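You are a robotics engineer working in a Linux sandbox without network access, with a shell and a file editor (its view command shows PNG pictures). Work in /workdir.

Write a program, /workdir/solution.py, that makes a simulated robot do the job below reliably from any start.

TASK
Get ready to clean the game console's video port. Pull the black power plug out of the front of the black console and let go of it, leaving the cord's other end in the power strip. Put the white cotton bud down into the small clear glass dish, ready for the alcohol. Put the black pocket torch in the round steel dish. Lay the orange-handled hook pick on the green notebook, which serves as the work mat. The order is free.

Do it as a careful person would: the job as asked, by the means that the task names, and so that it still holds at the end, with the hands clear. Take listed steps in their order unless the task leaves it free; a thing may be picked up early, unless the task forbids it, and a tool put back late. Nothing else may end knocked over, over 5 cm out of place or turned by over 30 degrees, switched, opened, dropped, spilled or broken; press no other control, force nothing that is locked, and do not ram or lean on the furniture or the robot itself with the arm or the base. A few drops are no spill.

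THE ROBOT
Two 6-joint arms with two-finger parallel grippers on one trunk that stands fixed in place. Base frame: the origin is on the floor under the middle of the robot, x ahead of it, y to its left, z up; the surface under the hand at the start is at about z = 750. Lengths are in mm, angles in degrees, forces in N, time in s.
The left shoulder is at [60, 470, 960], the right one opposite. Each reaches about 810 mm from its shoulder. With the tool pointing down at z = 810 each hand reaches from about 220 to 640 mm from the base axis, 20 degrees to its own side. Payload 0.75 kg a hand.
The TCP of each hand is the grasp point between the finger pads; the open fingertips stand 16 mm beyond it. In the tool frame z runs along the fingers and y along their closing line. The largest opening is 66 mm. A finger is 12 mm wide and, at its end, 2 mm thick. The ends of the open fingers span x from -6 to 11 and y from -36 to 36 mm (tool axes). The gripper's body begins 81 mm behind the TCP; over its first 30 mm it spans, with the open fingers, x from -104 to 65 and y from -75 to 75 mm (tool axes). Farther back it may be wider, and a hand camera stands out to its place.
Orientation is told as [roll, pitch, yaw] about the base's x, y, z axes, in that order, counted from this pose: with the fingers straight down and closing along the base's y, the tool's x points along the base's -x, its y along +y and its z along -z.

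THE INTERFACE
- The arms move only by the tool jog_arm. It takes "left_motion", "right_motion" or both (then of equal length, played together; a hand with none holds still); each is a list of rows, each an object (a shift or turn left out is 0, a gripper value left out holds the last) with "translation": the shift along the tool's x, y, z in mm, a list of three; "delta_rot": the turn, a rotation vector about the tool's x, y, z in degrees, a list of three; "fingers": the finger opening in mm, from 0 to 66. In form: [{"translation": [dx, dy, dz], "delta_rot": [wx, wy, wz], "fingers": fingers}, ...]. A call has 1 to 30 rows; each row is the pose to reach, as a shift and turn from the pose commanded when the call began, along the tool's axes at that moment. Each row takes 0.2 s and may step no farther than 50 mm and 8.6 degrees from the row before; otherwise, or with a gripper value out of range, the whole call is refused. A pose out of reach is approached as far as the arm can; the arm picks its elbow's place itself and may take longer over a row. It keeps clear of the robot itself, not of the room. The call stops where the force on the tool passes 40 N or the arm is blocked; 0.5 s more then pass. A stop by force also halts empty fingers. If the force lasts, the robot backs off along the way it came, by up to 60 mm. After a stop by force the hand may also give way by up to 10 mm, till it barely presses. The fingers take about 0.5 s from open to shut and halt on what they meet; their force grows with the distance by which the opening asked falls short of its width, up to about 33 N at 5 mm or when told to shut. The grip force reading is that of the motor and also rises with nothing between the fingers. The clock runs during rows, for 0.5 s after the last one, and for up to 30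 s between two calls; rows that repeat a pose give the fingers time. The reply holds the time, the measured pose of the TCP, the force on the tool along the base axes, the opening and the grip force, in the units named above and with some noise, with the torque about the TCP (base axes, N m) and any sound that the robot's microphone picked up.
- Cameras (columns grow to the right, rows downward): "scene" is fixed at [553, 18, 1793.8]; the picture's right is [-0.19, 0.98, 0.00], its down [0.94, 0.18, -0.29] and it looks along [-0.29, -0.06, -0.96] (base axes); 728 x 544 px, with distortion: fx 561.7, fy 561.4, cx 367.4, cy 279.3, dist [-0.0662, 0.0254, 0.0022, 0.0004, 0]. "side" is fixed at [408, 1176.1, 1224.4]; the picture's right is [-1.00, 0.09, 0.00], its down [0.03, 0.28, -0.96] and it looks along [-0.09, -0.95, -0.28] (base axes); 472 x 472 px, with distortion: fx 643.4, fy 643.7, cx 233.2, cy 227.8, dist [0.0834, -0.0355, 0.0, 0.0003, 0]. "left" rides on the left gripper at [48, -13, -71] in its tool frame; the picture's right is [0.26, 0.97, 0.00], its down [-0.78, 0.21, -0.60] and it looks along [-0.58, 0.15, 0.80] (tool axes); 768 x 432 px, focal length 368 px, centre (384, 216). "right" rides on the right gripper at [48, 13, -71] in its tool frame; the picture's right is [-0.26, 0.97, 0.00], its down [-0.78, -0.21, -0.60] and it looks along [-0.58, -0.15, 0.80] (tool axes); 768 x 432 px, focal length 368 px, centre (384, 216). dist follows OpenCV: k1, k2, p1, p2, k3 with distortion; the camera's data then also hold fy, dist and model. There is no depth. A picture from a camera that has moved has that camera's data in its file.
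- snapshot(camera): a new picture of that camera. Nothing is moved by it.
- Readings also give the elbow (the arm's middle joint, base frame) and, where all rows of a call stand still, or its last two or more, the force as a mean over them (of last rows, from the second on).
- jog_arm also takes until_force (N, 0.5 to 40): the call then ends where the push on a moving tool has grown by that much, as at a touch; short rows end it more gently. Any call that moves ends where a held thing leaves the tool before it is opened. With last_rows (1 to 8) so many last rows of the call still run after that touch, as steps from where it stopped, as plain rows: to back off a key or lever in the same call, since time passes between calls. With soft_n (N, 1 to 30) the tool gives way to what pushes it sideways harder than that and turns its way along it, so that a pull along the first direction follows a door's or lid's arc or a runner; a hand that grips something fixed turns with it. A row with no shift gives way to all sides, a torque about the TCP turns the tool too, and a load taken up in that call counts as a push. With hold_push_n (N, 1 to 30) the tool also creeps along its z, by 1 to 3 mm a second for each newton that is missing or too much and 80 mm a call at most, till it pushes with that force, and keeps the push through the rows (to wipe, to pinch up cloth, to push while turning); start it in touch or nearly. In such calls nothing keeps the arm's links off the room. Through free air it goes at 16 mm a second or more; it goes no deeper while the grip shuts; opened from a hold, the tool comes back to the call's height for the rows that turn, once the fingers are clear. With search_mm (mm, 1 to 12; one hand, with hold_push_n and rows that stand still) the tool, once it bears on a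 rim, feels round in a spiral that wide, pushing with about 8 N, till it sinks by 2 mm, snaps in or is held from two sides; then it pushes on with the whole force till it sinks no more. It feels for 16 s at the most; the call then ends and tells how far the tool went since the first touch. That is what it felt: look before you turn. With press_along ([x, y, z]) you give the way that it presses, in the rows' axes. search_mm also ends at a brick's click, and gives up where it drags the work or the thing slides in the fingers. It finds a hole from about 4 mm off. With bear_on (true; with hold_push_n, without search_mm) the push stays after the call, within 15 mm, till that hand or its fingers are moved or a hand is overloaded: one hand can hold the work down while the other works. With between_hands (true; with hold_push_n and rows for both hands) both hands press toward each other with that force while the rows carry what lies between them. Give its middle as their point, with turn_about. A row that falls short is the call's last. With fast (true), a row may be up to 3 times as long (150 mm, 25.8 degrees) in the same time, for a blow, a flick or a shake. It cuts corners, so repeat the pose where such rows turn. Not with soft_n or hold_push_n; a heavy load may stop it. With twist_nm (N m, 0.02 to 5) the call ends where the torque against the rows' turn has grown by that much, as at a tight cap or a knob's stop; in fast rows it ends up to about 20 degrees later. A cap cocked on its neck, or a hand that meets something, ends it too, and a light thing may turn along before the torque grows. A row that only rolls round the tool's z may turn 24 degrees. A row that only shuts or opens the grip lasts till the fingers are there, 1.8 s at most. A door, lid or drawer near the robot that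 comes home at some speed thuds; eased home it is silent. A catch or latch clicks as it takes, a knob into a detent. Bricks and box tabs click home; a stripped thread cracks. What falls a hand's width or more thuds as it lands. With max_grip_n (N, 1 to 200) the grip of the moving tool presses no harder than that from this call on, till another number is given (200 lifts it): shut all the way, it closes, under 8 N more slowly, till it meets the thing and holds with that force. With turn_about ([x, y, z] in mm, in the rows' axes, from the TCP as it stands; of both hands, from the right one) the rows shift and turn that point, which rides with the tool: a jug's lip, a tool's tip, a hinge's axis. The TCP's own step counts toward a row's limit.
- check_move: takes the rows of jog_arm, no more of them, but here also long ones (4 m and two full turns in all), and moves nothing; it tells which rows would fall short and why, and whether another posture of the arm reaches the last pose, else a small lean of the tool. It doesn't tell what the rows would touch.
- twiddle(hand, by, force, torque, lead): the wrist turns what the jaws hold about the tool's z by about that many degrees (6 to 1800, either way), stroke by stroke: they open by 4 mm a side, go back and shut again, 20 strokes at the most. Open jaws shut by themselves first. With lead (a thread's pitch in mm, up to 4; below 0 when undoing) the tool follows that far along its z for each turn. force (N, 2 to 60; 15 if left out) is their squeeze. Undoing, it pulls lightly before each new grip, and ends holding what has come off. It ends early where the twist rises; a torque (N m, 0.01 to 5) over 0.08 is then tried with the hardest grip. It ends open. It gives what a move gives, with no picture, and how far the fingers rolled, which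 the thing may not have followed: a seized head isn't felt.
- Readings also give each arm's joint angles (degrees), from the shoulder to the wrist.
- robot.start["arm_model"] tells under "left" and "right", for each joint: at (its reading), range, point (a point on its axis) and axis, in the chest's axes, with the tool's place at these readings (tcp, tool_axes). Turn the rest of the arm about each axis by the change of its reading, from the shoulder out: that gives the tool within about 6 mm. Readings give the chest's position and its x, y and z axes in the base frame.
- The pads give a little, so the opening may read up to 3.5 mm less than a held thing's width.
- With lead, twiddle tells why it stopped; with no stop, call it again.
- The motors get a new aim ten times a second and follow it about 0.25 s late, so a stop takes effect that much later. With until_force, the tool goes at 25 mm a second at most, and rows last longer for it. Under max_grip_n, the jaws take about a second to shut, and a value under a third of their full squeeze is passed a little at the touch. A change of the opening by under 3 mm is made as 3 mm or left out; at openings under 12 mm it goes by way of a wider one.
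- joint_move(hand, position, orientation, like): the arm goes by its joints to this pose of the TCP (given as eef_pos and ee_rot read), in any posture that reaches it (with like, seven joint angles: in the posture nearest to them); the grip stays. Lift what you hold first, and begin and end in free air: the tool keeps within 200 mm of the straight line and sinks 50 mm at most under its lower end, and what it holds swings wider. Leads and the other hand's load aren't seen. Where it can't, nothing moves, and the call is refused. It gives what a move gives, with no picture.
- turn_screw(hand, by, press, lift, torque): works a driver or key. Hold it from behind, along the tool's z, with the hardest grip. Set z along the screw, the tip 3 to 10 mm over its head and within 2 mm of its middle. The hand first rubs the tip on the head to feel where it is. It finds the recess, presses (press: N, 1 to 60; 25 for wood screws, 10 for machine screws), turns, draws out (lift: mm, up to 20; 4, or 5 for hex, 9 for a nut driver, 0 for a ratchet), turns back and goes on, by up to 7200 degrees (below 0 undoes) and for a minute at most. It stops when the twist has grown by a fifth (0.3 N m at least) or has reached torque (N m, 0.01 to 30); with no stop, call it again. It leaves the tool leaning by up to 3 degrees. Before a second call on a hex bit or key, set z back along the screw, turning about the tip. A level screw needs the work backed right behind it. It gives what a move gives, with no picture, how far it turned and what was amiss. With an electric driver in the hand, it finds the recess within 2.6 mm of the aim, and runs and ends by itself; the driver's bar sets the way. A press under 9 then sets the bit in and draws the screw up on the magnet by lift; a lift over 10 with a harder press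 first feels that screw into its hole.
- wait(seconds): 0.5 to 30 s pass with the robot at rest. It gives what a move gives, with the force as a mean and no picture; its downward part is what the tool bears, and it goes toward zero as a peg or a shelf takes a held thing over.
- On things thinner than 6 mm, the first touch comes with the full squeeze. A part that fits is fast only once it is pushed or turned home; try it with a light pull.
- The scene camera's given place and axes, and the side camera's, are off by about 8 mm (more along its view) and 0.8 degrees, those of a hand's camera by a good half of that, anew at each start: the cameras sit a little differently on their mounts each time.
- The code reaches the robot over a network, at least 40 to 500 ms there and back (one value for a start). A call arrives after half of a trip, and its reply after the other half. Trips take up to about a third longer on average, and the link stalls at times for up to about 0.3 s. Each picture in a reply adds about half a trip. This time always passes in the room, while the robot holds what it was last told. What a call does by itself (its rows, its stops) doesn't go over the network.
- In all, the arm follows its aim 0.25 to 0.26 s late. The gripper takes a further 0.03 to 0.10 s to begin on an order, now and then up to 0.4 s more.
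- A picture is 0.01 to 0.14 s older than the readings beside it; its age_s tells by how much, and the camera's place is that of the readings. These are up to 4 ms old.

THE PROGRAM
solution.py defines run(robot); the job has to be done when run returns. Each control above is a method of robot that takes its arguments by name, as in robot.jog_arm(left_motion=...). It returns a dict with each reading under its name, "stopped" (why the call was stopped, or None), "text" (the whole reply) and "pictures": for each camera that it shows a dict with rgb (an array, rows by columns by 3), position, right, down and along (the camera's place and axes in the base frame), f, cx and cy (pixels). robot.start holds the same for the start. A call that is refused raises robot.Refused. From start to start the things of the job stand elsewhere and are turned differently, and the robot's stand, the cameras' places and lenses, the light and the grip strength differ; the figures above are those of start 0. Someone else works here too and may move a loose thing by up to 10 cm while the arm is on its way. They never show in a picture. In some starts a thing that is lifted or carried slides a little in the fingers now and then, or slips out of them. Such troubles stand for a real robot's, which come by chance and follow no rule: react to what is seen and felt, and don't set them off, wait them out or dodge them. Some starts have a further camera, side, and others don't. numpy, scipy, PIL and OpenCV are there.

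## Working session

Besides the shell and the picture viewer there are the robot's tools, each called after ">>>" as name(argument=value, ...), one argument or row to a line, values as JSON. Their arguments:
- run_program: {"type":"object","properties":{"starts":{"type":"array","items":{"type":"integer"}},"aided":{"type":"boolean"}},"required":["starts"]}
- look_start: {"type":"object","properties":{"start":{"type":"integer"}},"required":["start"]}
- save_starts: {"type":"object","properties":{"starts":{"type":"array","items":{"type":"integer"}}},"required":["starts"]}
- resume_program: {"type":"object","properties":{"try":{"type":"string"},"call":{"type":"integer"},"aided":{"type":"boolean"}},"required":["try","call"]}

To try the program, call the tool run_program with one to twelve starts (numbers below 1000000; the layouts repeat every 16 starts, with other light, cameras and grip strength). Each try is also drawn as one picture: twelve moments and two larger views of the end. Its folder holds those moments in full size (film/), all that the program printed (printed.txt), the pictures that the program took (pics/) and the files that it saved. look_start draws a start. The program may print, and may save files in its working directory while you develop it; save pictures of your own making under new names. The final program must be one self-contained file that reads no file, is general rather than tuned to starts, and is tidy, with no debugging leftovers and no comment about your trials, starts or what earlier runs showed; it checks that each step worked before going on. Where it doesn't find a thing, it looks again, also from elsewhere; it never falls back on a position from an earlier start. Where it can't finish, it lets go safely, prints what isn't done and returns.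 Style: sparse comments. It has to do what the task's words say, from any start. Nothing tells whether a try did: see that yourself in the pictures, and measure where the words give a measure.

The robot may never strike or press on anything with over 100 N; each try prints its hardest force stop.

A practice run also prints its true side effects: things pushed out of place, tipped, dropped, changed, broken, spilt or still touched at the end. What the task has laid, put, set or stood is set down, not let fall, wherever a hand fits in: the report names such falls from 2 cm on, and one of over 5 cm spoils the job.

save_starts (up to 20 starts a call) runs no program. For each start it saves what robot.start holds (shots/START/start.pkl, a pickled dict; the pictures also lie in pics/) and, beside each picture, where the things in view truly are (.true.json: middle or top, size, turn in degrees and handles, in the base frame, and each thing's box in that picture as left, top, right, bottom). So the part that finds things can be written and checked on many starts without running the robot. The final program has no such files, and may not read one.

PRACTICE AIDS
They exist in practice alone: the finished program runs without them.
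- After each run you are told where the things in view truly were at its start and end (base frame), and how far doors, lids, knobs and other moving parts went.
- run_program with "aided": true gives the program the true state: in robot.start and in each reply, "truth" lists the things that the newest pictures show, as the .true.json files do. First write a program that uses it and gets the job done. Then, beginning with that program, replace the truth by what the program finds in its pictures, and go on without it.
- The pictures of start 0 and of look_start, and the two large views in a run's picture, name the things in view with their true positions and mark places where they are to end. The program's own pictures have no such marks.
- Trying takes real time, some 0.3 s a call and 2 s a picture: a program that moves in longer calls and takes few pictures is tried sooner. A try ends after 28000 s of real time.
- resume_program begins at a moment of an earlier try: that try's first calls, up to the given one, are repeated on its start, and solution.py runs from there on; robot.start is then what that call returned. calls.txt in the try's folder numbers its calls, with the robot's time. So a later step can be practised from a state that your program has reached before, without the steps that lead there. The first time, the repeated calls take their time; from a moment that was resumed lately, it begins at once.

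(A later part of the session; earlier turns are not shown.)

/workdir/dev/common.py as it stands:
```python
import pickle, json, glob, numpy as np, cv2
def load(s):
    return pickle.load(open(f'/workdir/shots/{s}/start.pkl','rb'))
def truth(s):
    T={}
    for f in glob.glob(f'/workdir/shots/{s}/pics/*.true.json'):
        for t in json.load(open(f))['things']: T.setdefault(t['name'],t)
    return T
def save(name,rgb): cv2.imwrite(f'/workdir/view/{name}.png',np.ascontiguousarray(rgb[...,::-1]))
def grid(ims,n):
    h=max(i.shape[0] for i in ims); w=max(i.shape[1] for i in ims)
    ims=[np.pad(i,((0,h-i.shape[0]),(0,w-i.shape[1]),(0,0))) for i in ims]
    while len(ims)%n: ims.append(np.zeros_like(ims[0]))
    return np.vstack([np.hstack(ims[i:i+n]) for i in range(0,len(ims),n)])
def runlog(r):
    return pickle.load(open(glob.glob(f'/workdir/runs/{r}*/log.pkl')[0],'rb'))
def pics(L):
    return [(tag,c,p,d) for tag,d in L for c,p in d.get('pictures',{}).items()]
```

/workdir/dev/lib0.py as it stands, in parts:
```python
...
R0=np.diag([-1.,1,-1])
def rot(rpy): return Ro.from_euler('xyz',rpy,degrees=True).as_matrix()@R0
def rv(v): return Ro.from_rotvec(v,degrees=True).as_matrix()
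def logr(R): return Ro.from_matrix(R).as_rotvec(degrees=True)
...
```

```bash
cd /workdir/dev; cat > ba.py <<'E'
from common import *
from lib0 import rot,rv,logr
from scipy.optimize import least_squares
from scipy.sparse import lil_matrix
from scipy.spatial.transform import Rotation as Ro
import sys
np.set_printoptions(suppress=True,linewidth=200,precision=1)
def camR(c):
    R=np.array([c['right'],c['down'],c['along']]).T; U,_,Vt=np.linalg.svd(R); return U@Vt
def views(run,hand='right'):
    V=[]
    for tag,d in runlog(run):
        if 'right_eef_pos' in d: last=d
        if hand in d.get('pictures',{}) and tag!='start': V.append((d['pictures'][hand],last))
    return V
def build(run,hand='right'):
    V=views(run,hand)
    G=[cv2.cvtColor(v[0]['rgb'],cv2.COLOR_RGB2GRAY) for v in V]
    fm=np.percentile(np.array(G),85,axis=0)<60
    mask=(~cv2.dilate(fm.astype(np.uint8),np.ones((15,15))).astype(bool)).astype(np.uint8)
    sift=cv2.SIFT_create(contrastThreshold=0.02)
    K=[sift.detectAndCompute(g,mask) for g in G]
    pts=[np.array([k.pt for k in kk[0]]) for kk in K]
    par={}
    def find(a):
        while par.setdefault(a,a)!=a: a=par[a]
        return a
    bf=cv2.BFMatcher(); Km=np.array([[368.5,0,383.5],[0,368.5,215.5],[0,0,1]])
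    def ray(i,u): 
        r=np.c_[(u-[383.5,215.5])/368.5,np.ones(len(u))]@camR(V[i][0]).T; return r
    for i in range(len(V)):
        for j in range(i):
            m=[a for a,b in bf.knnMatch(K[i][1],K[j][1],k=2) if a.distance<0.75*b.distance]
            if len(m)<8: continue
            a=pts[i][[x.queryIdx for x in m]]; b=pts[j][[x.trainIdx for x in m]]
            ra,rb=ray(i,a),ray(j,b); pa=V[i][0]['position']+ra*((780-V[i][0]['position'][2])/ra[:,2:]); pb=V[j][0]['position']+rb*((780-V[j][0]['position'][2])/rb[:,2:])
            ok=np.linalg.norm(pa-pb,axis=1)<90
            if ok.sum()<8: continue
            m=[x for x,o in zip(m,ok) if o]; a=a[ok]; b=b[ok]
            E,inl=cv2.findEssentialMat(a,b,Km,cv2.RANSAC,0.999,0.8)
            if inl is None or inl.sum()<8: continue
            for x,o in zip(m,inl.ravel()):
                if o: par[find((i,x.queryIdx))]=find((j,x.trainIdx))
    tr={}
    for a in list(par): tr.setdefault(find(a),[]).append(a)
    tr=[t for t in tr.values() if len(t)>=3 and len(set(a[0] for a in t))==len(t)]
    X=[];obs=[]
    for t in tr:
        i,k=t[0]; r=ray(i,pts[i][k][None])[0]; p=V[i][0]['position']
        if r[2]>-0.25: continue
        for i,k in t: obs.append((i,len(X),*pts[i][k]))
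        X.append(p+r*(780-p[2])/r[2])
    # anchors: orange blobs
    T={}
    for tag,d in runlog(run):
        for t in d.get('truth',[]): T[t['name']]=t
    anchors=[np.array(T['torch button']['handles'][0]),]
    for n in('power strip switch',):
        if n in T: anchors.append(np.array(T[n]['handles'][0])-[0,0,2])
    an=[]
    for i,v in enumerate(V):
        im=v[0]['rgb'].astype(float); m=((im[...,0]>1.7*im[...,1])&(im[...,0]>60)).astype(np.uint8)
        n,lab,st,ce=cv2.connectedComponentsWithStats(cv2.morphologyEx(m,cv2.MORPH_CLOSE,np.ones((5,5))))
        for a in anchors[:1]:
            q=(a-v[0]['position'])@camR(v[0]); u=q[:2]/q[2]*368.5+[383.5,215.5]
            for k in range(1,n):
                if 30<st[k,4]<500 and np.linalg.norm(ce[k]-u)<50 and mask[int(ce[k][1]),int(ce[k][0])] and st[k,4]>0.65*st[k,2]*st[k,3] and st[k,1]>0: an.append((i,*a,*ce[k]))
    return V,np.array(X),np.array(obs),np.array(an),T
def solve(V,X,obs,an):
    n=len(V); R0=np.array([camR(v[0]) for v in V]); C0=np.array([v[0]['position'] for v in V]); P0=np.array([v[1]['right_eef_pos'] for v in V])
    Rt=np.array([rot(v[1]['right_ee_rot']) for v in V])
    for it in range(3):
        ci=obs[:,0].astype(int); pi=obs[:,1].astype(int); ai=an[:,0].astype(int)
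        def cams(x):
            d=x[:6*n].reshape(n,6); D=Ro.from_rotvec(d[:,:3],degrees=True).as_matrix()
            return D@R0,P0+d[:,3:]+np.einsum('nij,nj->ni',D,C0-P0+Rt@x[6*n:6*n+3]),d
        def res(x):
            R,C,d=cams(x); Xp=x[6*n+3:].reshape(-1,3)
            q=np.einsum('nji,nj->ni',R[ci],Xp[pi]-C[ci]); e=q[:,:2]/q[:,2:]*368.5+[383.5,215.5]-obs[:,2:]
            q=np.einsum('nji,nj->ni',R[ai],an[:,1:4]-C[ai]); ea=q[:,:2]/q[:,2:]*368.5+[383.5,215.5]-an[:,4:]
            return np.r_[e.ravel()*2,ea.ravel()*2,(d/[6,6,6,4,4,4]).ravel(),x[6*n:6*n+3]/3]
        if it==0: x=np.r_[np.zeros(6*n+3),X.ravel()]
        S=lil_matrix((len(res(x)),len(x)),dtype=int)
        for k in range(len(obs)):
            S[2*k:2*k+2,6*ci[k]:6*ci[k]+6]=1; S[2*k:2*k+2,6*n+3+3*pi[k]:6*n+6+3*pi[k]]=1
        o=2*len(obs)
        for k in range(len(an)): S[o+2*k:o+2*k+2,6*ai[k]:6*ai[k]+6]=1
        o+=2*len(an); S[:o,6*n:6*n+3]=1
        for k in range(6*n+3): S[o+k,k]=1
        from scipy.optimize._numdiff import approx_derivative,group_columns
        import scipy.sparse as sp, scipy.sparse.linalg as spl
        S=S.tocsr(); g=group_columns(S)
        for k in range(25):
            r=res(x); w=np.ones(len(r)); sc=(20 if it==0 and k<8 else 2); w[:o]=1/np.sqrt(1+(r[:o]/sc)**2)
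            J=sp.diags(w)@approx_derivative(res,x,sparsity=(S,g),abs_step=1e-4,method='2-point')
            x=x-spl.spsolve((J.T@J+1e-3*sp.eye(len(x))).tocsc(),J.T@(w*r))
        r=res(x); e=np.linalg.norm(r[:2*len(obs)].reshape(-1,2),axis=1)/2
        obs=obs[e<2]
    R,C,d=cams(x)
    return d,x[6*n:6*n+3],np.bincount(ci,minlength=n),np.median(e),x[6*n+3:].reshape(-1,3)
if __name__=='__main__':
  for run in sys.argv[1:]:
    V,X,obs,an,T=build(run); d,m,cnt,e,X=solve(V,X,obs,an)
    print(run,len(X),len(obs),len(an),'mount',m,'med',e)
    for v,dd,c in zip(V,d,cnt):
        if c>8: print(np.round(v[1]['right_eef_pos']),np.round(v[1]['right_ee_rot']),'dR',dd[:3],'tool',rot(v[1]['right_ee_rot']).T@dd[:3],'dT',dd[3:],c)
E
time python3 ba.py 003_start0 003_start7 003_start11
```

```text
003_start0 274 1227 14 mount [ 0.1 -7.8 -0.3] med 0.3029149378380871
[ 298. -163.  999.] [-1. -0.  0.] dR [ 2.2 -1.9  1.3] tool [-2.2 -1.9 -1.3] dT [-0.3 -1.9 -3.3] 148
[ 298. -103.  997.] [-0. -0.  0.] dR [ 2.3 -2.   1. ] tool [-2.3 -2.  -1. ] dT [ 0.1 -2.9 -0.8] 88
[ 300. -159.  991.] [-2.  0. -0.] dR [ 2.2 -1.9  1.3] tool [-2.2 -2.  -1.3] dT [-0.5 -1.8 -3.3] 157
[ 379. -161. 1001.] [-0. -0.  0.] dR [ 1.6 -1.7  1.1] tool [-1.6 -1.7 -1. ] dT [-3.2 -1.5 -1.8] 94
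[ 303. -160.  991.] [-2.  0.  0.] dR [ 2.2 -2.   1.3] tool [-2.2 -2.  -1.3] dT [-0.7 -1.6 -3.3] 157
[ 303. -160.  924.] [ 0. -1.  0.] dR [ 2.3 -2.   1.7] tool [-2.4 -2.  -1.7] dT [-0.3  2.2 -0.5] 82
[ 330. -124.  880.] [-1. -0.  0.] dR [ 2.3 -2.3  1.6] tool [-2.3 -2.4 -1.5] dT [-1.3  4.1  1.3] 18
[ 330. -124.  904.] [-1.  2. 44.] dR [ 2.  -2.3  1.7] tool [ 0.3 -3.  -1.6] dT [-6.7 -3.2  2.1] 24
[ 380. -162.  922.] [-0. -0.  0.] dR [ 1.9 -1.8  1.5] tool [-1.9 -1.9 -1.5] dT [-3.   2.   0.1] 85
[ 381. -161.  922.] [  0.  -0. -60.] dR [ 2.7 -2.6  1.6] tool [-3.6  1.  -1.6] dT [ 5.5 -0.8 -1.8] 17
[ 380. -160.  909.] [-2.  1. -0.] dR [ 2.  -2.   1.6] tool [-2.  -2.  -1.6] dT [-2.8  2.2  0.1] 78
[ 400. -160.  951.] [-0. 24.  0.] dR [1.6 0.4 0.8] tool [-1.1  0.4 -1.4] dT [0.9 0.6 6.7] 15
[ 332. -122.  889.] [ -2. -20.   1.] dR [ 2.7 -2.1  1.9] tool [-3.1 -2.2 -0.8] dT [-2.2  4.8  2.6] 35
[ 299. -160.  987.] [-2.  1. -0.] dR [ 2.2 -2.   1.3] tool [-2.2 -2.  -1.3] dT [ 0.  -1.6 -3.7] 128
003_start7 266 1286 15 mount [-3.9  2.3  1.2] med 0.2617609453876961
[ 300. -309. 1004.] [ 0. -0.  0.] dR [-4.7 -4.5  0.5] tool [ 4.8 -4.5 -0.5] dT [ 2.7 -2.6  0.8] 160
[ 298. -251. 1001.] [ 0. -0.  0.] dR [-4.1 -5.3  0.4] tool [ 4.1 -5.3 -0.4] dT [3.8 0.4 0.1] 105
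[ 302. -309.  998.] [-0.  1.  0.] dR [-4.8 -4.6  0.6] tool [ 4.8 -4.6 -0.5] dT [ 2.3 -2.5  0.5] 160
[ 379. -309. 1000.] [ 0. -0.  0.] dR [-5.2 -3.8  0.4] tool [ 5.2 -3.8 -0.4] dT [ 0.5 -1.9  2.6] 100
[ 303. -309.  997.] [-0.  1.  0.] dR [-4.8 -4.5  0.6] tool [ 4.8 -4.5 -0.6] dT [ 2.2 -2.4  0.4] 155
[ 304. -309.  928.] [ 0. -0.  0.] dR [-4.3 -4.3  2.1] tool [ 4.3 -4.3 -2.1] dT [ 2.3 -0.4 -0.9] 84
[ 331. -272.  881.] [-0.  0. -0.] dR [-3.9 -4.3  2.7] tool [ 3.9 -4.4 -2.7] dT [ 2.6  2.9 -1.6] 25
[ 329. -273.  910.] [-0.  2. 45.] dR [-3.9 -4.5  2.3] tool [ 6.  -0.4 -2.1] dT [1.7 0.7 0.5] 35
[ 378. -311.  921.] [-0.  0.  0.] dR [-4.8 -3.7  1.9] tool [ 4.8 -3.7 -1.9] dT [ 0.9 -0.2  0.6] 97
[ 379. -310.  922.] [  0.  -0. -60.] dR [-5.4 -2.9  2. ] tool [ 0.2 -6.2 -2. ] dT [3.5 2.  0.8] 20
[ 380. -309.  914.] [-1.  1. -0.] dR [-4.8 -3.8  2.1] tool [ 4.9 -3.9 -1.9] dT [ 0.8 -0.   0.1] 85
[ 331. -270.  895.] [ -1. -20.   0.] dR [-2.3 -4.6  3.2] tool [ 1.1 -4.7 -3.7] dT [ 2.7 10.   3.7] 41
[ 299. -311.  994.] [-1.  1.  0.] dR [-4.8 -4.6  0.7] tool [ 4.8 -4.6 -0.6] dT [ 2.3 -2.5  0.4] 143
003_start11 254 1149 16 mount [ 0.7 -5.3 -2.6] med 0.22989828302808443
[ 301. -311. 1003.] [-0. -1.  0.] dR [-4.5 -1.9  0.4] tool [ 4.5 -1.9 -0.5] dT [-0.7 -0.  -0.7] 136
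[ 300. -254.  998.] [-0. -0.  0.] dR [-4.3 -2.4  0.4] tool [ 4.3 -2.4 -0.4] dT [ 2.6  0.3 -1.3] 81
[ 302. -309.  995.] [-1.  0.  0.] dR [-4.4 -1.9  0.5] tool [ 4.4 -1.9 -0.5] dT [-0.3 -0.4 -0.4] 146
[ 378. -310. 1001.] [-0. -0.  0.] dR [-4.8 -1.3  0.3] tool [ 4.8 -1.3 -0.3] dT [-2.3 -0.4  2.2] 90
[ 301. -308.  994.] [-1.  0.  0.] dR [-4.4 -1.9  0.5] tool [ 4.4 -1.9 -0.5] dT [ 0.1 -0.4 -0.6] 161
[ 302. -310.  923.] [-0. -1.  0.] dR [-4.1 -1.7  1.5] tool [ 4.1 -1.7 -1.5] dT [ 0.8 -0.7 -0.2] 59
[ 329. -275.  880.] [-1.  0.  0.] dR [-3.7 -1.5  1.9] tool [ 3.7 -1.5 -1.9] dT [ 2.3 -1.4  1.1] 27
[ 328. -274.  910.] [-0.  2. 45.] dR [-4.3 -1.3  1.3] tool [ 4.   2.2 -1.2] dT [ 4.1 -1.7  1. ] 14
[ 379. -314.  920.] [-0. -0.  0.] dR [-4.3 -1.1  1.3] tool [ 4.3 -1.1 -1.3] dT [-1.3 -1.5  2. ] 65
[ 379. -312.  920.] [ -0.  -0. -60.] dR [-5.  -1.8  1.4] tool [ 0.9 -5.2 -1.4] dT [-0.4  1.2 -0.2] 25
[ 380. -254.  920.] [   0.   -1. -100.] dR [-4.7 -3.5  1.3] tool [-4.3 -4.  -1.3] dT [ 0.6  0.1 -0.5] 10
[ 381. -310.  913.] [-1.  1.  0.] dR [-4.2 -1.2  1.4] tool [ 4.2 -1.2 -1.3] dT [-0.7 -1.8  2.1] 65
[ 398. -311.  950.] [-0. 25.  0.] dR [-4.8 -1.   0.6] tool [ 4.7 -1.   1.5] dT [-2.4 -0.4  3.5] 17
[ 331. -274.  895.] [ -1. -19.   0.] dR [-3.9 -2.5  1.7] tool [ 3.2 -2.5 -2.8] dT [4.1 1.2 0.5] 31
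[ 298. -310.  992.] [-1.  1.  0.] dR [-4.4 -1.9  0.6] tool [ 4.4 -1.9 -0.5] dT [ 0.1 -0.4 -0.5] 145
real	0m13.803s
user	0m14.192s
sys	0m0.766s
```

```bash
cd /workdir/dev; cat > ba2.py <<'E'
from ba import *
def fk(m,q):
    R=np.eye(3); t=np.zeros(3); axes=[];pts=[]
    for i in (0,1,3,4,5,6):
        a=np.array(m['axis'][i]); a=a/np.linalg.norm(a); p=np.array(m['point'][i])+[0,0,960]
        axes.append(R@a); pts.append(R@p+t)
        Q=rv(a*(q[i]-m['at'][i])); t=t+R@(p-Q@p); R=R@Q
    return R@np.array(m['tool_axes']).T, R@(np.array(m['tcp'])+[0,0,960])+t, np.array(axes), np.array(pts)
def torques(m,q):
    R,t,A,P=fk(m,q)
    masses=[(0.8,(P[1]+P[2])/2,1),(0.32,P[2]+(P[3]-P[2])*0.5,2),(0.41,(P[3]+P[4])/2,3),(0.9,P[4]+(t-P[4])*0.45,5)]
    tau=np.zeros(6)
    for ms,c,k in masses:
        for j in range(k+1): tau[j]+=A[j]@np.cross(c-P[j],[0,0,-9.81*ms])/1000
    return tau
def solve2(run,V,X,obs,an,use,hand='right'):
    m=runlog(run)[0][1]['arm_model'][hand]
    n=len(V); R0=np.array([camR(v[0]) for v in V]); C0=np.array([v[0]['position'] for v in V]); P0=np.array([v[1][hand+'_eef_pos'] for v in V])
    Rt=np.array([rot(v[1][hand+'_ee_rot']) for v in V]); Q=np.array([v[1][hand+'_joint angles'] for v in V])
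    F=[fk(m,q) for q in Q]; TAU=np.array([torques(m,q) for q in Q])
    sig=np.r_[[3]*6,[4]*3,[.5]*3,[1]*6,[8]*3,[1]*3]*np.repeat([1,1,1,use[0]+1e-3,use[1]+1e-4,use[2]+1e-3],[6,3,3,6,3,3])
    N=len(sig)
    def cams(x):
        x=x[:N]*sig; R=[];C=[];D=[]
        for i in range(n):
            b=x[:6]+x[12:18]*TAU[i]; Rr=np.eye(3); t=np.zeros(3)
            for j in range(6):
                Qj=rv(F[i][2][j]*b[j]); p=F[i][3][j]; t=t+Rr@(p-Qj@p); Rr=Rr@Qj
            Bq=rv(x[21:24]); t=Bq@(t-F[i][3][1])+F[i][3][1]+x[18:21]; Rr=Bq@Rr
            R.append(Rr@Rt[i]@rv(x[9:12])@Rt[i].T@R0[i]); C.append(Rr@(C0[i]+Rt[i]@x[6:9])+t); D.append(np.r_[logr(Rr),Rr@P0[i]+t-P0[i]])
        return np.array(R),np.array(C),np.array(D)
    x=np.r_[np.zeros(N),X.ravel()]
    import scipy.sparse as sp, scipy.sparse.linalg as spl
    from scipy.optimize._numdiff import approx_derivative,group_columns
    ci=obs[:,0].astype(int); pi=obs[:,1].astype(int); ai=an[:,0].astype(int)
    def res(x):
        R,C,d=cams(x); Xp=x[N:].reshape(-1,3)
        q=np.einsum('nji,nj->ni',R[ci],Xp[pi]-C[ci]); e=q[:,:2]/q[:,2:]*368.5+[383.5,215.5]-obs[:,2:]
        q=np.einsum('nji,nj->ni',R[ai],an[:,1:4]-C[ai]); ea=q[:,:2]/q[:,2:]*368.5+[383.5,215.5]-an[:,4:]
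        return np.r_[e.ravel()*2,ea.ravel()*2,x[:N]]
    S=lil_matrix((len(res(x)),len(x)),dtype=int); S[:,:N]=1
    for k in range(len(obs)): S[2*k:2*k+2,N+3*pi[k]:N+3*pi[k]+3]=1
    S=S.tocsr(); g=group_columns(S); o=2*len(obs)+2*len(an)
    for k in range(16):
        r=res(x); w=np.ones(len(r)); sc=(20 if k<5 else 1.5); w[:o]=1/np.sqrt(1+(r[:o]/sc)**2)
        J=sp.diags(w)@approx_derivative(res,x,sparsity=(S,g),abs_step=1e-4,method='2-point')
        x=x-spl.spsolve((J.T@J+1e-3*sp.eye(len(x))).tocsc(),J.T@(w*r))
    r=res(x); e=np.linalg.norm(r[:2*len(obs)].reshape(-1,2),axis=1)/2
    p=x[:N]*sig
    print(use,'med %.2f'%np.median(e),'cost %.0f'%np.sum(np.log1p((r[:o]/1.5)**2)),'b',p[:6],'mt',p[6:9],'mr',p[9:12],'k',p[12:18].round(2),'base',p[18:21],p[21:24])
    print('   per view',np.array([np.median(e[ci==i]) if (ci==i).any() else -1 for i in range(n)]),'anchor',np.abs(r[2*len(obs):o]).mean()/2)
    return cams(x)[2]
if __name__=='__main__':
  for run in sys.argv[1:]:
    V,X,obs,an,T=build(run)
    m=runlog(run)[0][1]['arm_model']['right']
    print('fk err',np.array([fk(m,v[1]['right_joint angles'])[1]-v[1]['right_eef_pos'] for v in V]).std(0))
    for use in((0,0,0),(1,0,0),(0,1,0),(1,1,0),(1,1,1)):
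        D=solve2(run,V,X,obs,an,use)
    print(D[[0,3,6,8,12,15,16]])
E
time python3 ba2.py 003_start0 003_start7 003_start11
```

```text
fk err [0.2 0.3 0.3]
(0, 0, 0) med 0.36 cost 927 b [ 0.9  0.   0.1 -2.  -0.7 -0.6] mt [ 3.2  1.9 -4. ] mr [ 0.1  0.9 -0.1] k [ 0.  0. -0.  0. -0. -0.] base [-0. -0.  0.] [-0.  0.  0.]
   per view [ 0.4  0.4  0.3  0.3  0.3  0.3  0.5  0.5  0.9 -1.   0.5  0.4  0.7  1.2  0.4  0.9  0.5  0.3] anchor 0.44775794923233747
(1, 0, 0) med 0.36 cost 917 b [ 1.  -0.4  0.2 -2.  -0.6 -0.7] mt [ 3.2  2.1 -3.4] mr [ 0.2  0.9 -0.1] k [ 0.   0.   0.   0.4 -0.2  0. ] base [-0. -0. -0.] [-0.  0.  0.]
   per view [ 0.4  0.4  0.3  0.3  0.3  0.3  0.5  0.6  0.7 -1.   0.6  0.4  0.6  1.4  0.4  0.5  0.4  0.4] anchor 0.28730339435582813
(0, 1, 0) med 0.36 cost 913 b [ 0.6 -0.1 -0.2 -2.  -0.6 -0.6] mt [ 3.4  2.6 -4. ] mr [ 0.2  0.8 -0.1] k [ 0. -0. -0.  0. -0. -0.] base [-3.8  1.4  0.1] [0. 0. 0.]
   per view [ 0.4  0.4  0.3  0.3  0.3  0.3  0.5  0.5  0.7 -1.   0.7  0.4  0.6  1.6  0.4  0.6  0.3  0.4] anchor 0.24070994806833212
(1, 1, 0) med 0.35 cost 908 b [ 0.6  0.6 -0.5 -2.  -0.6 -0.6] mt [ 3.6  2.6 -3.4] mr [ 0.2  0.8 -0.1] k [ 0.  -0.   0.   0.2  0.  -0. ] base [-4.   0.9  2.4] [ 0. -0.  0.]
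   per view [ 0.4  0.4  0.3  0.3  0.3  0.3  0.5  0.5  0.7 -1.   0.7  0.4  0.6  1.7  0.4  0.6  0.3  0.4] anchor 0.2274504123206315
(1, 1, 1) med 0.35 cost 908 b [ 0.4  0.6 -0.5 -2.  -0.6 -0.6] mt [ 3.6  2.6 -3.4] mr [ 0.2  0.8 -0.1] k [ 0.  -0.   0.   0.2  0.  -0. ] base [-4.5  1.3  2.1] [0.2 0.1 0. ]
   per view [ 0.4  0.4  0.3  0.3  0.3  0.3  0.5  0.5  0.7 -1.   0.7  0.4  0.6  1.7  0.4  0.6  0.3  0.4] anchor 0.22765884238706796
[[-0.5 -1.8  1.4  1.2  2.1  2.7]
 [-0.7 -1.8  1.2  0.9  1.5  2.6]
 [-0.3 -1.7  1.9  0.2  3.1  2.6]
 [-0.7 -1.6  1.8  0.7  1.9  2.3]
 [-0.6 -1.7  1.7  0.6  2.1  2.5]
 [-0.7 -1.7  1.1 -0.2  0.6 -0.1]
 [-0.2 -1.6  2.2 -0.7  5.8  4.5]]
fk err [0.3 0.2 0.3]
(0, 0, 0) med 0.30 cost 683 b [ 2.5 -0.2  0.1 -6.3 -0.4  2.6] mt [-3.8  2.9  4.7] mr [ 0.2 -0.  -0.3] k [0. 0. 0. 0. 0. 0.] base [-0. -0. -0.] [-0.  0.  0.]
   per view [ 0.3  0.3  0.3  0.4  0.3  0.3  0.3  0.3  1.  -1.   0.8  0.3  0.5 -1.   0.3  0.5  0.3  0.3] anchor 0.3448625895977887
(1, 0, 0) med 0.30 cost 669 b [ 2.6 -0.9  0.4 -6.3 -0.4  2.5] mt [-4.5  3.   5.5] mr [ 0.2  0.1 -0.3] k [0.  0.1 0.  0.5 0.2 0. ] base [-0. -0. -0.] [-0.  0.  0.]
   per view [ 0.3  0.3  0.3  0.3  0.3  0.3  0.2  0.3  0.9 -1.   1.   0.3  0.5 -1.   0.3  0.5  0.3  0.3] anchor 0.20507780964648425
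(0, 1, 0) med 0.29 cost 667 b [ 2.4 -0.2 -0.1 -6.3 -0.3  2.6] mt [-3.7  3.2  3.9] mr [ 0.2 -0.  -0.3] k [ 0.  0. -0.  0.  0.  0.] base [-3.   0.6 -0.4] [-0.  0.  0.]
   per view [ 0.3  0.3  0.3  0.3  0.3  0.3  0.3  0.3  0.9 -1.   0.9  0.3  0.5 -1.   0.3  0.5  0.3  0.3] anchor 0.22366272352269606
(1, 1, 0) med 0.29 cost 666 b [ 2.4 -0.2  0.  -6.3 -0.3  2.6] mt [-4.1  3.1  5.1] mr [ 0.2  0.1 -0.3] k [ 0.   0.  -0.   0.3  0.3  0. ] base [-2.8  0.6  1.2] [-0. -0.  0.]
   per view [ 0.3  0.3  0.3  0.3  0.3  0.3  0.2  0.3  0.9 -1.   1.1  0.3  0.5 -1.   0.3  0.6  0.3  0.3] anchor 0.21107107098341646
(1, 1, 1) med 0.29 cost 665 b [ 2.2 -0.2  0.  -6.3 -0.3  2.6] mt [-4.1  3.1  5.1] mr [ 0.2  0.1 -0.3] k [ 0.   0.  -0.   0.3  0.3  0. ] base [-2.9  0.7  1.1] [ 0.  -0.   0.2]
   per view [ 0.3  0.3  0.3  0.3  0.3  0.3  0.2  0.3  0.9 -1.   1.1  0.3  0.5 -1.   0.3  0.6  0.3  0.3] anchor 0.21118655809408898
[[-4.6 -4.2  1.1  4.1 -5.8  3.8]
 [-5.1 -3.6  1.1  1.8 -4.   4.1]
 [-3.7 -3.8  3.4  1.8 -0.7  3.6]
 [-4.9 -3.   2.6  1.5 -2.8  3.9]
 [-4.7 -3.3  2.6  1.6 -2.2  3.9]
 [-6.4 -3.1  1.8 -0.2 -4.8  0.4]
 [-2.1 -4.1  3.8  1.6  7.   7.9]]
fk err [0.2 0.2 0.2]
(0, 0, 0) med 0.30 cost 715 b [ 1.5 -0.6 -0.2 -3.9  1.9 -0.4] mt [ 3.5 -6.2 -6.1] mr [-0.5  0.  -0.1] k [ 0. -0. -0. -0.  0.  0.] base [0. 0. 0.] [ 0. -0.  0.]
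   per view [ 0.3  0.4  0.3  0.3  0.3  0.4  0.4  0.5  0.1 -1.   0.2  0.3  0.2  0.2  0.4  0.4  0.4  0.3] anchor 0.8000868000789453
(1, 0, 0) med 0.29 cost 689 b [ 1.4  0.5 -0.5 -4.   2.  -0.4] mt [ 3.6 -6.5 -6.3] mr [-0.5  0.1 -0. ] k [ 0.  -0.1 -0.1 -0.2  0.2  0. ] base [0. 0. 0.] [ 0. -0.  0.]
   per view [ 0.3  0.3  0.3  0.3  0.3  0.4  0.3  0.5  0.1 -1.   0.2  0.3  0.2  0.3  0.3  0.4  0.4  0.3] anchor 0.2232032139882104
(0, 1, 0) med 0.28 cost 676 b [ 1.1 -0.5  0.1 -3.9  1.7 -0.5] mt [ 3.  -6.5 -5.8] mr [-0.5  0.1 -0. ] k [ 0.  0. -0.  0. -0.  0.] base [ 3.4  2.3 -1. ] [ 0. -0.  0.]
   per view [ 0.3  0.3  0.3  0.3  0.2  0.4  0.3  0.4  0.1 -1.   0.2  0.3  0.2  0.2  0.3  0.5  0.3  0.3] anchor 0.11509224221140035
(1, 1, 0) med 0.28 cost 675 b [ 1.1 -0.6  0.2 -3.9  1.7 -0.5] mt [ 2.8 -6.6 -5. ] mr [-0.5  0.1 -0. ] k [ 0.   0.  -0.   0.3  0.1  0. ] base [ 3.8  2.5 -0.6] [ 0. -0.  0.]
   per view [ 0.2  0.3  0.3  0.3  0.2  0.3  0.3  0.4  0.2 -1.   0.2  0.3  0.2  0.2  0.3  0.5  0.3  0.3] anchor 0.10755032871058601
(1, 1, 1) med 0.28 cost 675 b [ 0.9 -0.6  0.2 -3.9  1.7 -0.5] mt [ 2.8 -6.6 -5. ] mr [-0.5  0.1 -0. ] k [ 0.   0.  -0.   0.3  0.1  0. ] base [ 3.5  3.  -1. ] [ 0.1 -0.1  0.1]
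   per view [ 0.2  0.3  0.3  0.3  0.2  0.3  0.3  0.4  0.2 -1.   0.2  0.3  0.2  0.2  0.3  0.5  0.3  0.3] anchor 0.10753228590060615
[[-3.8 -1.2  2.2  2.5 -8.   2. ]
 [-3.9 -0.7  2.2  0.7 -6.8  2.8]
 [-3.3 -1.   3.7  2.3 -5.   2.6]
 [-3.7 -0.2  3.2  0.3 -5.3  2.6]
 [-3.7 -0.5  3.1  0.9 -5.4  2.8]
 [-3.7 -0.2  2.7 -0.2 -6.3  3.4]
 [-3.4 -1.7  3.2  4.6 -2.2  4.2]]
real	0m27.864s
user	0m28.710s
sys	0m0.400s
```

```bash
cd /workdir/dev; cat > lag.py <<'E'
from common import *
from lib0 import rot,rv,logr
from scipy.spatial.transform import Rotation as Ro
np.set_printoptions(suppress=True,linewidth=200,precision=2)
C=np.array([[0,0,1],[0,1,0],[-1,0,0.]])
def ik(p,R,S=np.array([60,-470,960.]),L=(305.9,300,199.7)):
    w=p-L[2]*R[:,2]-S; a=np.arctan2(w[1],w[0]); r=np.hypot(w[0],w[1]); d=np.linalg.norm(w)
    e=np.arccos((d*d-L[0]**2-L[1]**2)/(2*L[0]*L[1])); s=-np.arctan2(w[2],r)-np.arctan2(L[1]*np.sin(e),L[0]+L[1]*np.cos(e))
    F=Ro.from_euler('ZY',[a,s+e]).as_matrix()
    return np.degrees(np.r_[a,s,e,Ro.from_matrix(F.T@R@C.T).as_euler('XYX')])
for run,y in(('003_start0',-220),('003_start7',-370),('003_start11',-370)):
    P=[([300,y+60,1000],[0,0,0]),([300,y+120,1000],[0,0,0]),([300,y+60,1000],[0,0,0]),([380,y+60,1000],[0,0,0]),([300,y+60,1000],[0,0,0]),
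                    ([300,y+60,920],[0,0,0]),([330,y+100,880],[0,0,0]),([330,y+100,920],[0,0,45]),([380,y+30,920],[0,0,90]),([380,y+60,920],[0,0,150]),([380,y+30,920],[0,0,90]),([380,y+60,920],[0,0,0]),
                    ([380,y+60,920],[0,0,-60]),([380,y+120,920],[0,0,-100]),([380,y+60,920],[0,0,0]),([400,y+60,950],[0,25,0]),([330,y+100,900],[0,-20,0]),([300,y+60,1000],[0,0,0])]
    J=[d for t,d in runlog(run) if t=='jog'][1:]
    prev=None;E=[];D=[]
    for (p,r),d in zip(P,J):
        qc=ik(np.array(p),rot(r)); qm=ik(np.array(d['right_eef_pos']),rot(d['right_ee_rot']))
        if prev is not None: E.append(qc-qm); D.append(qm-prev)
        prev=qm
    E=np.array(E);D=np.array(D)
    print(run, qm, d['right_joint angles'])
    for j in range(6): print(j,'+',E[D[:,j]>1,j],'-',E[D[:,j]<-1,j])
save('a',grid([load(s)['pictures']['side']['rgb'] for s in (3,5,9,10,11,7)],3))
E
python3 lag.py
```

```text
003_start0 [ 52.78 -69.95  81.63  -0.86  80.44  53.03] [52.8, 8.8, 0.0, 92.8, -0.8, 80.5, 52.9]
0 + [-0.2   0.03 -0.06 -0.07 -0.01  0.04] - [-0.4  -0.3  -0.21 -0.27 -0.24 -0.23 -0.53]
1 + [0.57 0.33 0.19 0.28 0.49 0.35 0.15 0.25] - [-1.55 -1.63 -1.78 -1.76 -1.65 -1.9  -1.69]
2 + [0.31 0.36 0.48 0.51 0.5  0.32 0.71] - [-1.36 -0.3  -0.36 -0.31 -0.5  -0.19 -0.1  -0.05 -0.28]
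3 + [0.63 0.86] - [0.63]
4 + [ 0.67 -0.02  0.06  0.05 -0.08 -0.31 -0.04 -0.15] - [-0.34 -0.23 -0.24 -0.42 -0.17 -0.12 -0.3  -0.9 ]
5 + [-0.17 -0.06 -0.24 -0.2   0.11  0.   -0.13] - [-0.6  -0.35 -0.79 -0.45 -0.64 -0.51 -0.11 -0.78]
003_start7 [ 33.92 -90.06 104.07  -0.42  76.99  34.01] [33.9, -11.3, 0.0, 115.3, -0.4, 77.1, 33.9]
0 + [-0.26  0.14  0.19  0.04  0.04  0.14 -0.14] - [ 0.03 -0.13 -0.15 -0.26 -0.13 -0.37 -0.23]
1 + [0.51 0.19 0.38 0.03 0.56 0.29 0.14] - [-1.19 -1.23 -1.34 -1.4  -1.38 -0.72]
2 + [0.81 0.6  1.29 0.37 0.51 0.55] - [-0.33 -0.19  0.22 -0.42  0.2  -0.4  -0.3  -0.33 -0.01 -0.55]
3 + [0.37 0.42] - [0.57]
4 + [ 0.31 -0.03  0.16  0.27] - [-1.15 -0.5  -0.53 -0.47]
5 + [-0.08  0.13 -0.03  0.14 -0.    0.22  0.14 -0.47] - [ 0.14 -0.01 -0.31 -0.41 -0.54 -0.3  -0.32 -0.32]
003_start11 [ 34.39 -89.86 104.29  -0.76  76.8   34.37] [34.3, -11.1, 0.0, 115.5, -0.7, 76.9, 34.3]
0 + [ 0.22 -0.66  0.27  0.22  0.22  0.09  0.39] - [-0.33 -0.42 -0.18 -0.19 -0.36 -0.23 -0.7 ]
1 + [0.34 0.24 0.42 0.44 0.39 0.35 0.52] - [-1.31 -1.26 -1.   -1.37 -1.06 -0.92]
2 + [0.26 0.11 0.15 0.19 0.27 0.15] - [-0.87 -0.15 -0.51 -0.89 -0.39 -0.46 -0.47 -0.59 -0.74 -0.76]
3 + [0.4  0.76] - [0.46]
4 + [-0.09  0.46  0.1   0.29  0.46] - [ 0.17 -0.04 -0.37  0.11 -0.4 ]
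5 + [ 0.19 -0.69  0.07  0.07  0.08 -0.19 -0.23  0.27] - [-0.35 -0.41 -0.45 -0.41 -0.23 -0.57 -0.04 -0.68]
```

View /workdir/view/a.png

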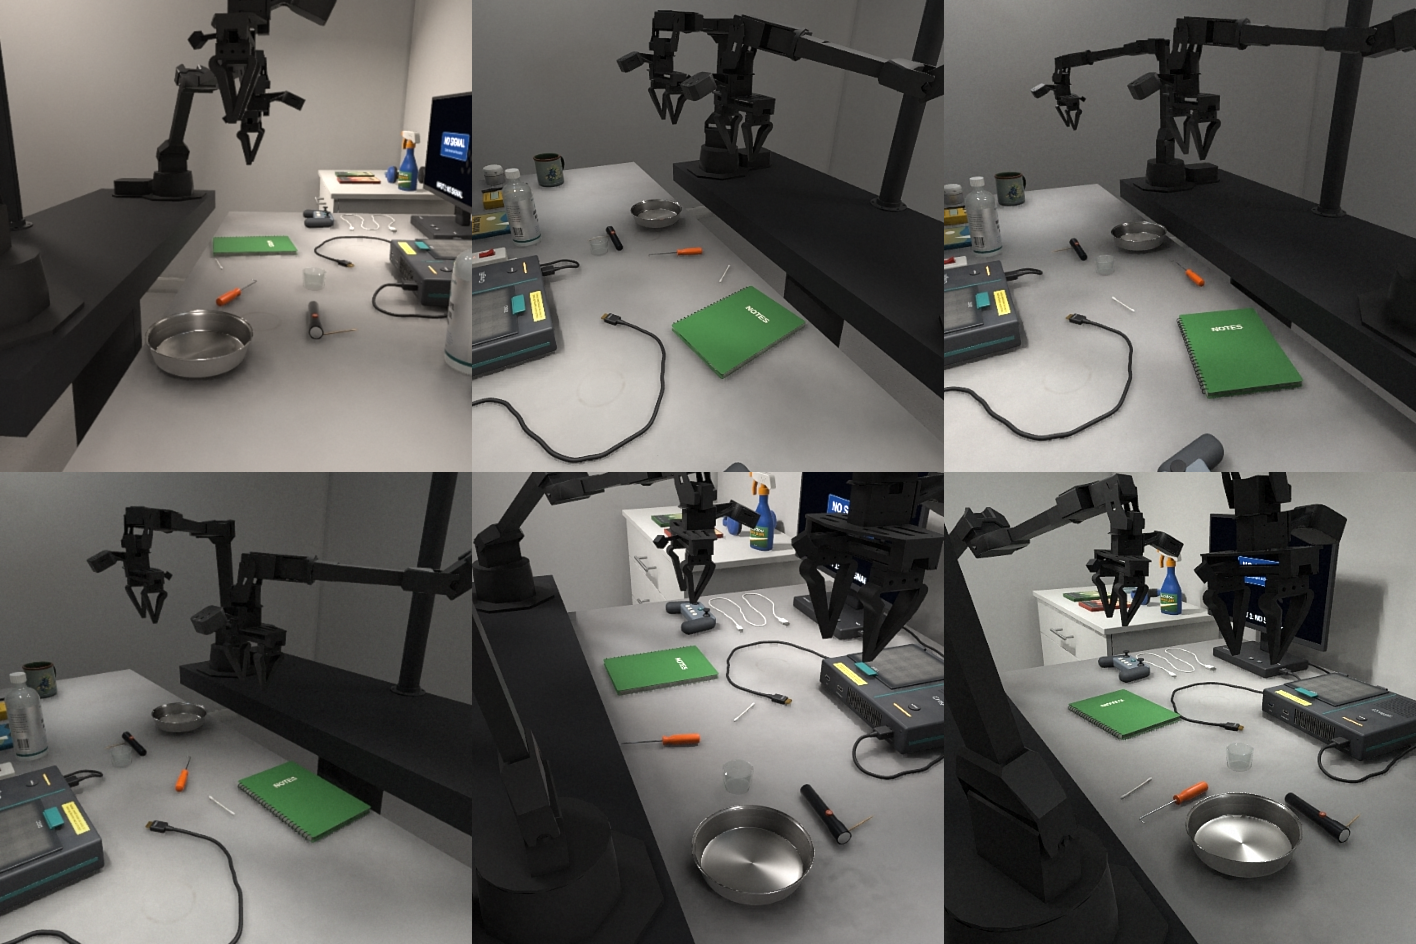

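```bash
cd /workdir/dev; cat > tips.py <<'E'
from common import *
from lib0 import rot
np.set_printoptions(suppress=True,linewidth=200,precision=2)
def camR(c): return np.array([c['right'],c['down'],c['along']]).T
for hand in('right','left'):
  out=[];M=[]
  for s in range(16):
    d=load(s); c=d['pictures'][hand]; g=cv2.GaussianBlur(c['rgb'].max(2).astype(np.float32),(0,0),0.8)
    Rt=rot(d[hand+'_ee_rot']); Rm=Rt.T@camR(c); tm=Rt.T@(c['position']-np.array(d[hand+'_eef_pos'])); M.append(np.r_[Rm.ravel(),tm])
    sg=1 if hand=='right' else -1
    row=[]
    for y,dirn in((33*sg,(-sg,-1)),(-33*sg,(0.5*sg,-1))):
        q=(np.array([6,y,16])-tm)@Rm; u=q[:2]/q[2]*368.5+[383.5,215.5]
        x0,y0=(u-45).astype(int); w=g[y0:y0+90,x0:x0+90]; th=(np.percentile(w,5)+np.percentile(w,75))/2
        ys,xs=np.nonzero(w<th); k=np.argmax(xs*dirn[0]+ys*dirn[1]); uu=np.array([xs[k]+x0,ys[k]+y0])
        r=Rm@np.r_[(uu-[383.5,215.5])/368.5,1]; row+=list((tm+r*(16-tm[2])/r[2])[:2])
    out.append(row)
  out=np.array(out); print(hand,np.median(out,0),out.std(0),np.median(out[:,1]-out[:,3]),np.mean(M,0)); print(out.T[[0,2]]); print(out[:,1]-out[:,3])
def back(c,u,axis,val):
    x=cv2.undistortPoints(np.array([[u]],float),np.array([[c['f'],0,c['cx']],[0,c['fy'],c['cy']],[0,0,1]]),c['dist'])[0,0]
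    r=camR(c)@np.r_[x,1]; return c['position']+r*(val-c['position'][axis])/r[axis]
c=load(13)['pictures']['scene']; print('platform',back(c,(200,200),2,833),back(c,(600,192),2,833))
c=load(12)['pictures']['scene']; print('platform',back(c,(300,197),2,833),back(c,(600,192),2,833))
d=load(7); c=d['pictures']['side']; print(d['right_eef_pos'],c['position'])
save('a',cv2.resize(c['rgb'][:220,220:440],None,fx=3,fy=3,interpolation=cv2.INTER_CUBIC)*1)
for u in((402,50),(395,68),(375,30),(360,55),(322,188),(258,85)): print(u,back(c,u,1,d['right_eef_pos'][1]).round()-d['right_eef_pos'])
E
python3 tips.py
```

```text
right [ 12.38  24.56   6.9  -32.01] [6.06 4.53 4.39 4.36] 59.40445664409663 [ -0.26  -0.78  -0.58   0.97  -0.21  -0.15   0.    -0.6    0.8   48.04  12.85 -70.09]
[[ 5.14 19.63 19.3  16.28  7.05  6.68 12.28 19.71 15.67  2.51 19.77 19.25 10.58 12.49  2.81 12.28]
 [ 4.94  5.14  6.47  7.08 15.02  6.31  9.25 10.83 15.36 17.87  6.22  6.88 10.12  6.92  2.43  2.15]]
[63.25 57.5  53.01 58.06 53.78 61.37 55.88 61.45 62.73 58.54 55.24 49.42 65.06 61.21 64.66 60.27]
left [  8.42 -33.77   8.72  27.45] [2.72 2.39 5.02 6.72] -60.51501040699661 [  0.26  -0.78  -0.58   0.97   0.21   0.15   0.    -0.6    0.8   48.16 -12.68 -70.45]
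[[14.14  8.66 12.83  7.75  8.06  4.84  7.54  6.96  8.18 12.2  13.89  6.8  11.54  6.65  9.36  9.95]
 [16.    3.27 18.35  8.02 17.95  4.66  7.07  5.74  8.01 15.75 13.55 15.66 10.5   6.22  4.13  9.42]]
[-54.88 -53.23 -60.37 -67.57 -59.17 -67.34 -65.94 -60.17 -65.73 -54.05 -70.04 -53.77 -55.55 -66.76 -60.66 -63.26]
platform [ 169.72 -365.8   833.  ] [157.71 433.87 833.  ]
platform [ 174.74 -254.67  833.  ] [176.8  269.02 833.  ]
[339.5, -381.9, 1034.5] [  -6.7 -815.7 1185. ]
(402, 50) [119.5  -0.1 121.5]
(395, 68) [112.5  -0.1 102.5]
(375, 30) [ 76.5  -0.1 142.5]
(360, 55) [ 59.5  -0.1 118.5]
(322, 188) [ 20.5  -0.1 -22.5]
(258, 85) [-68.5  -0.1  95.5]
```

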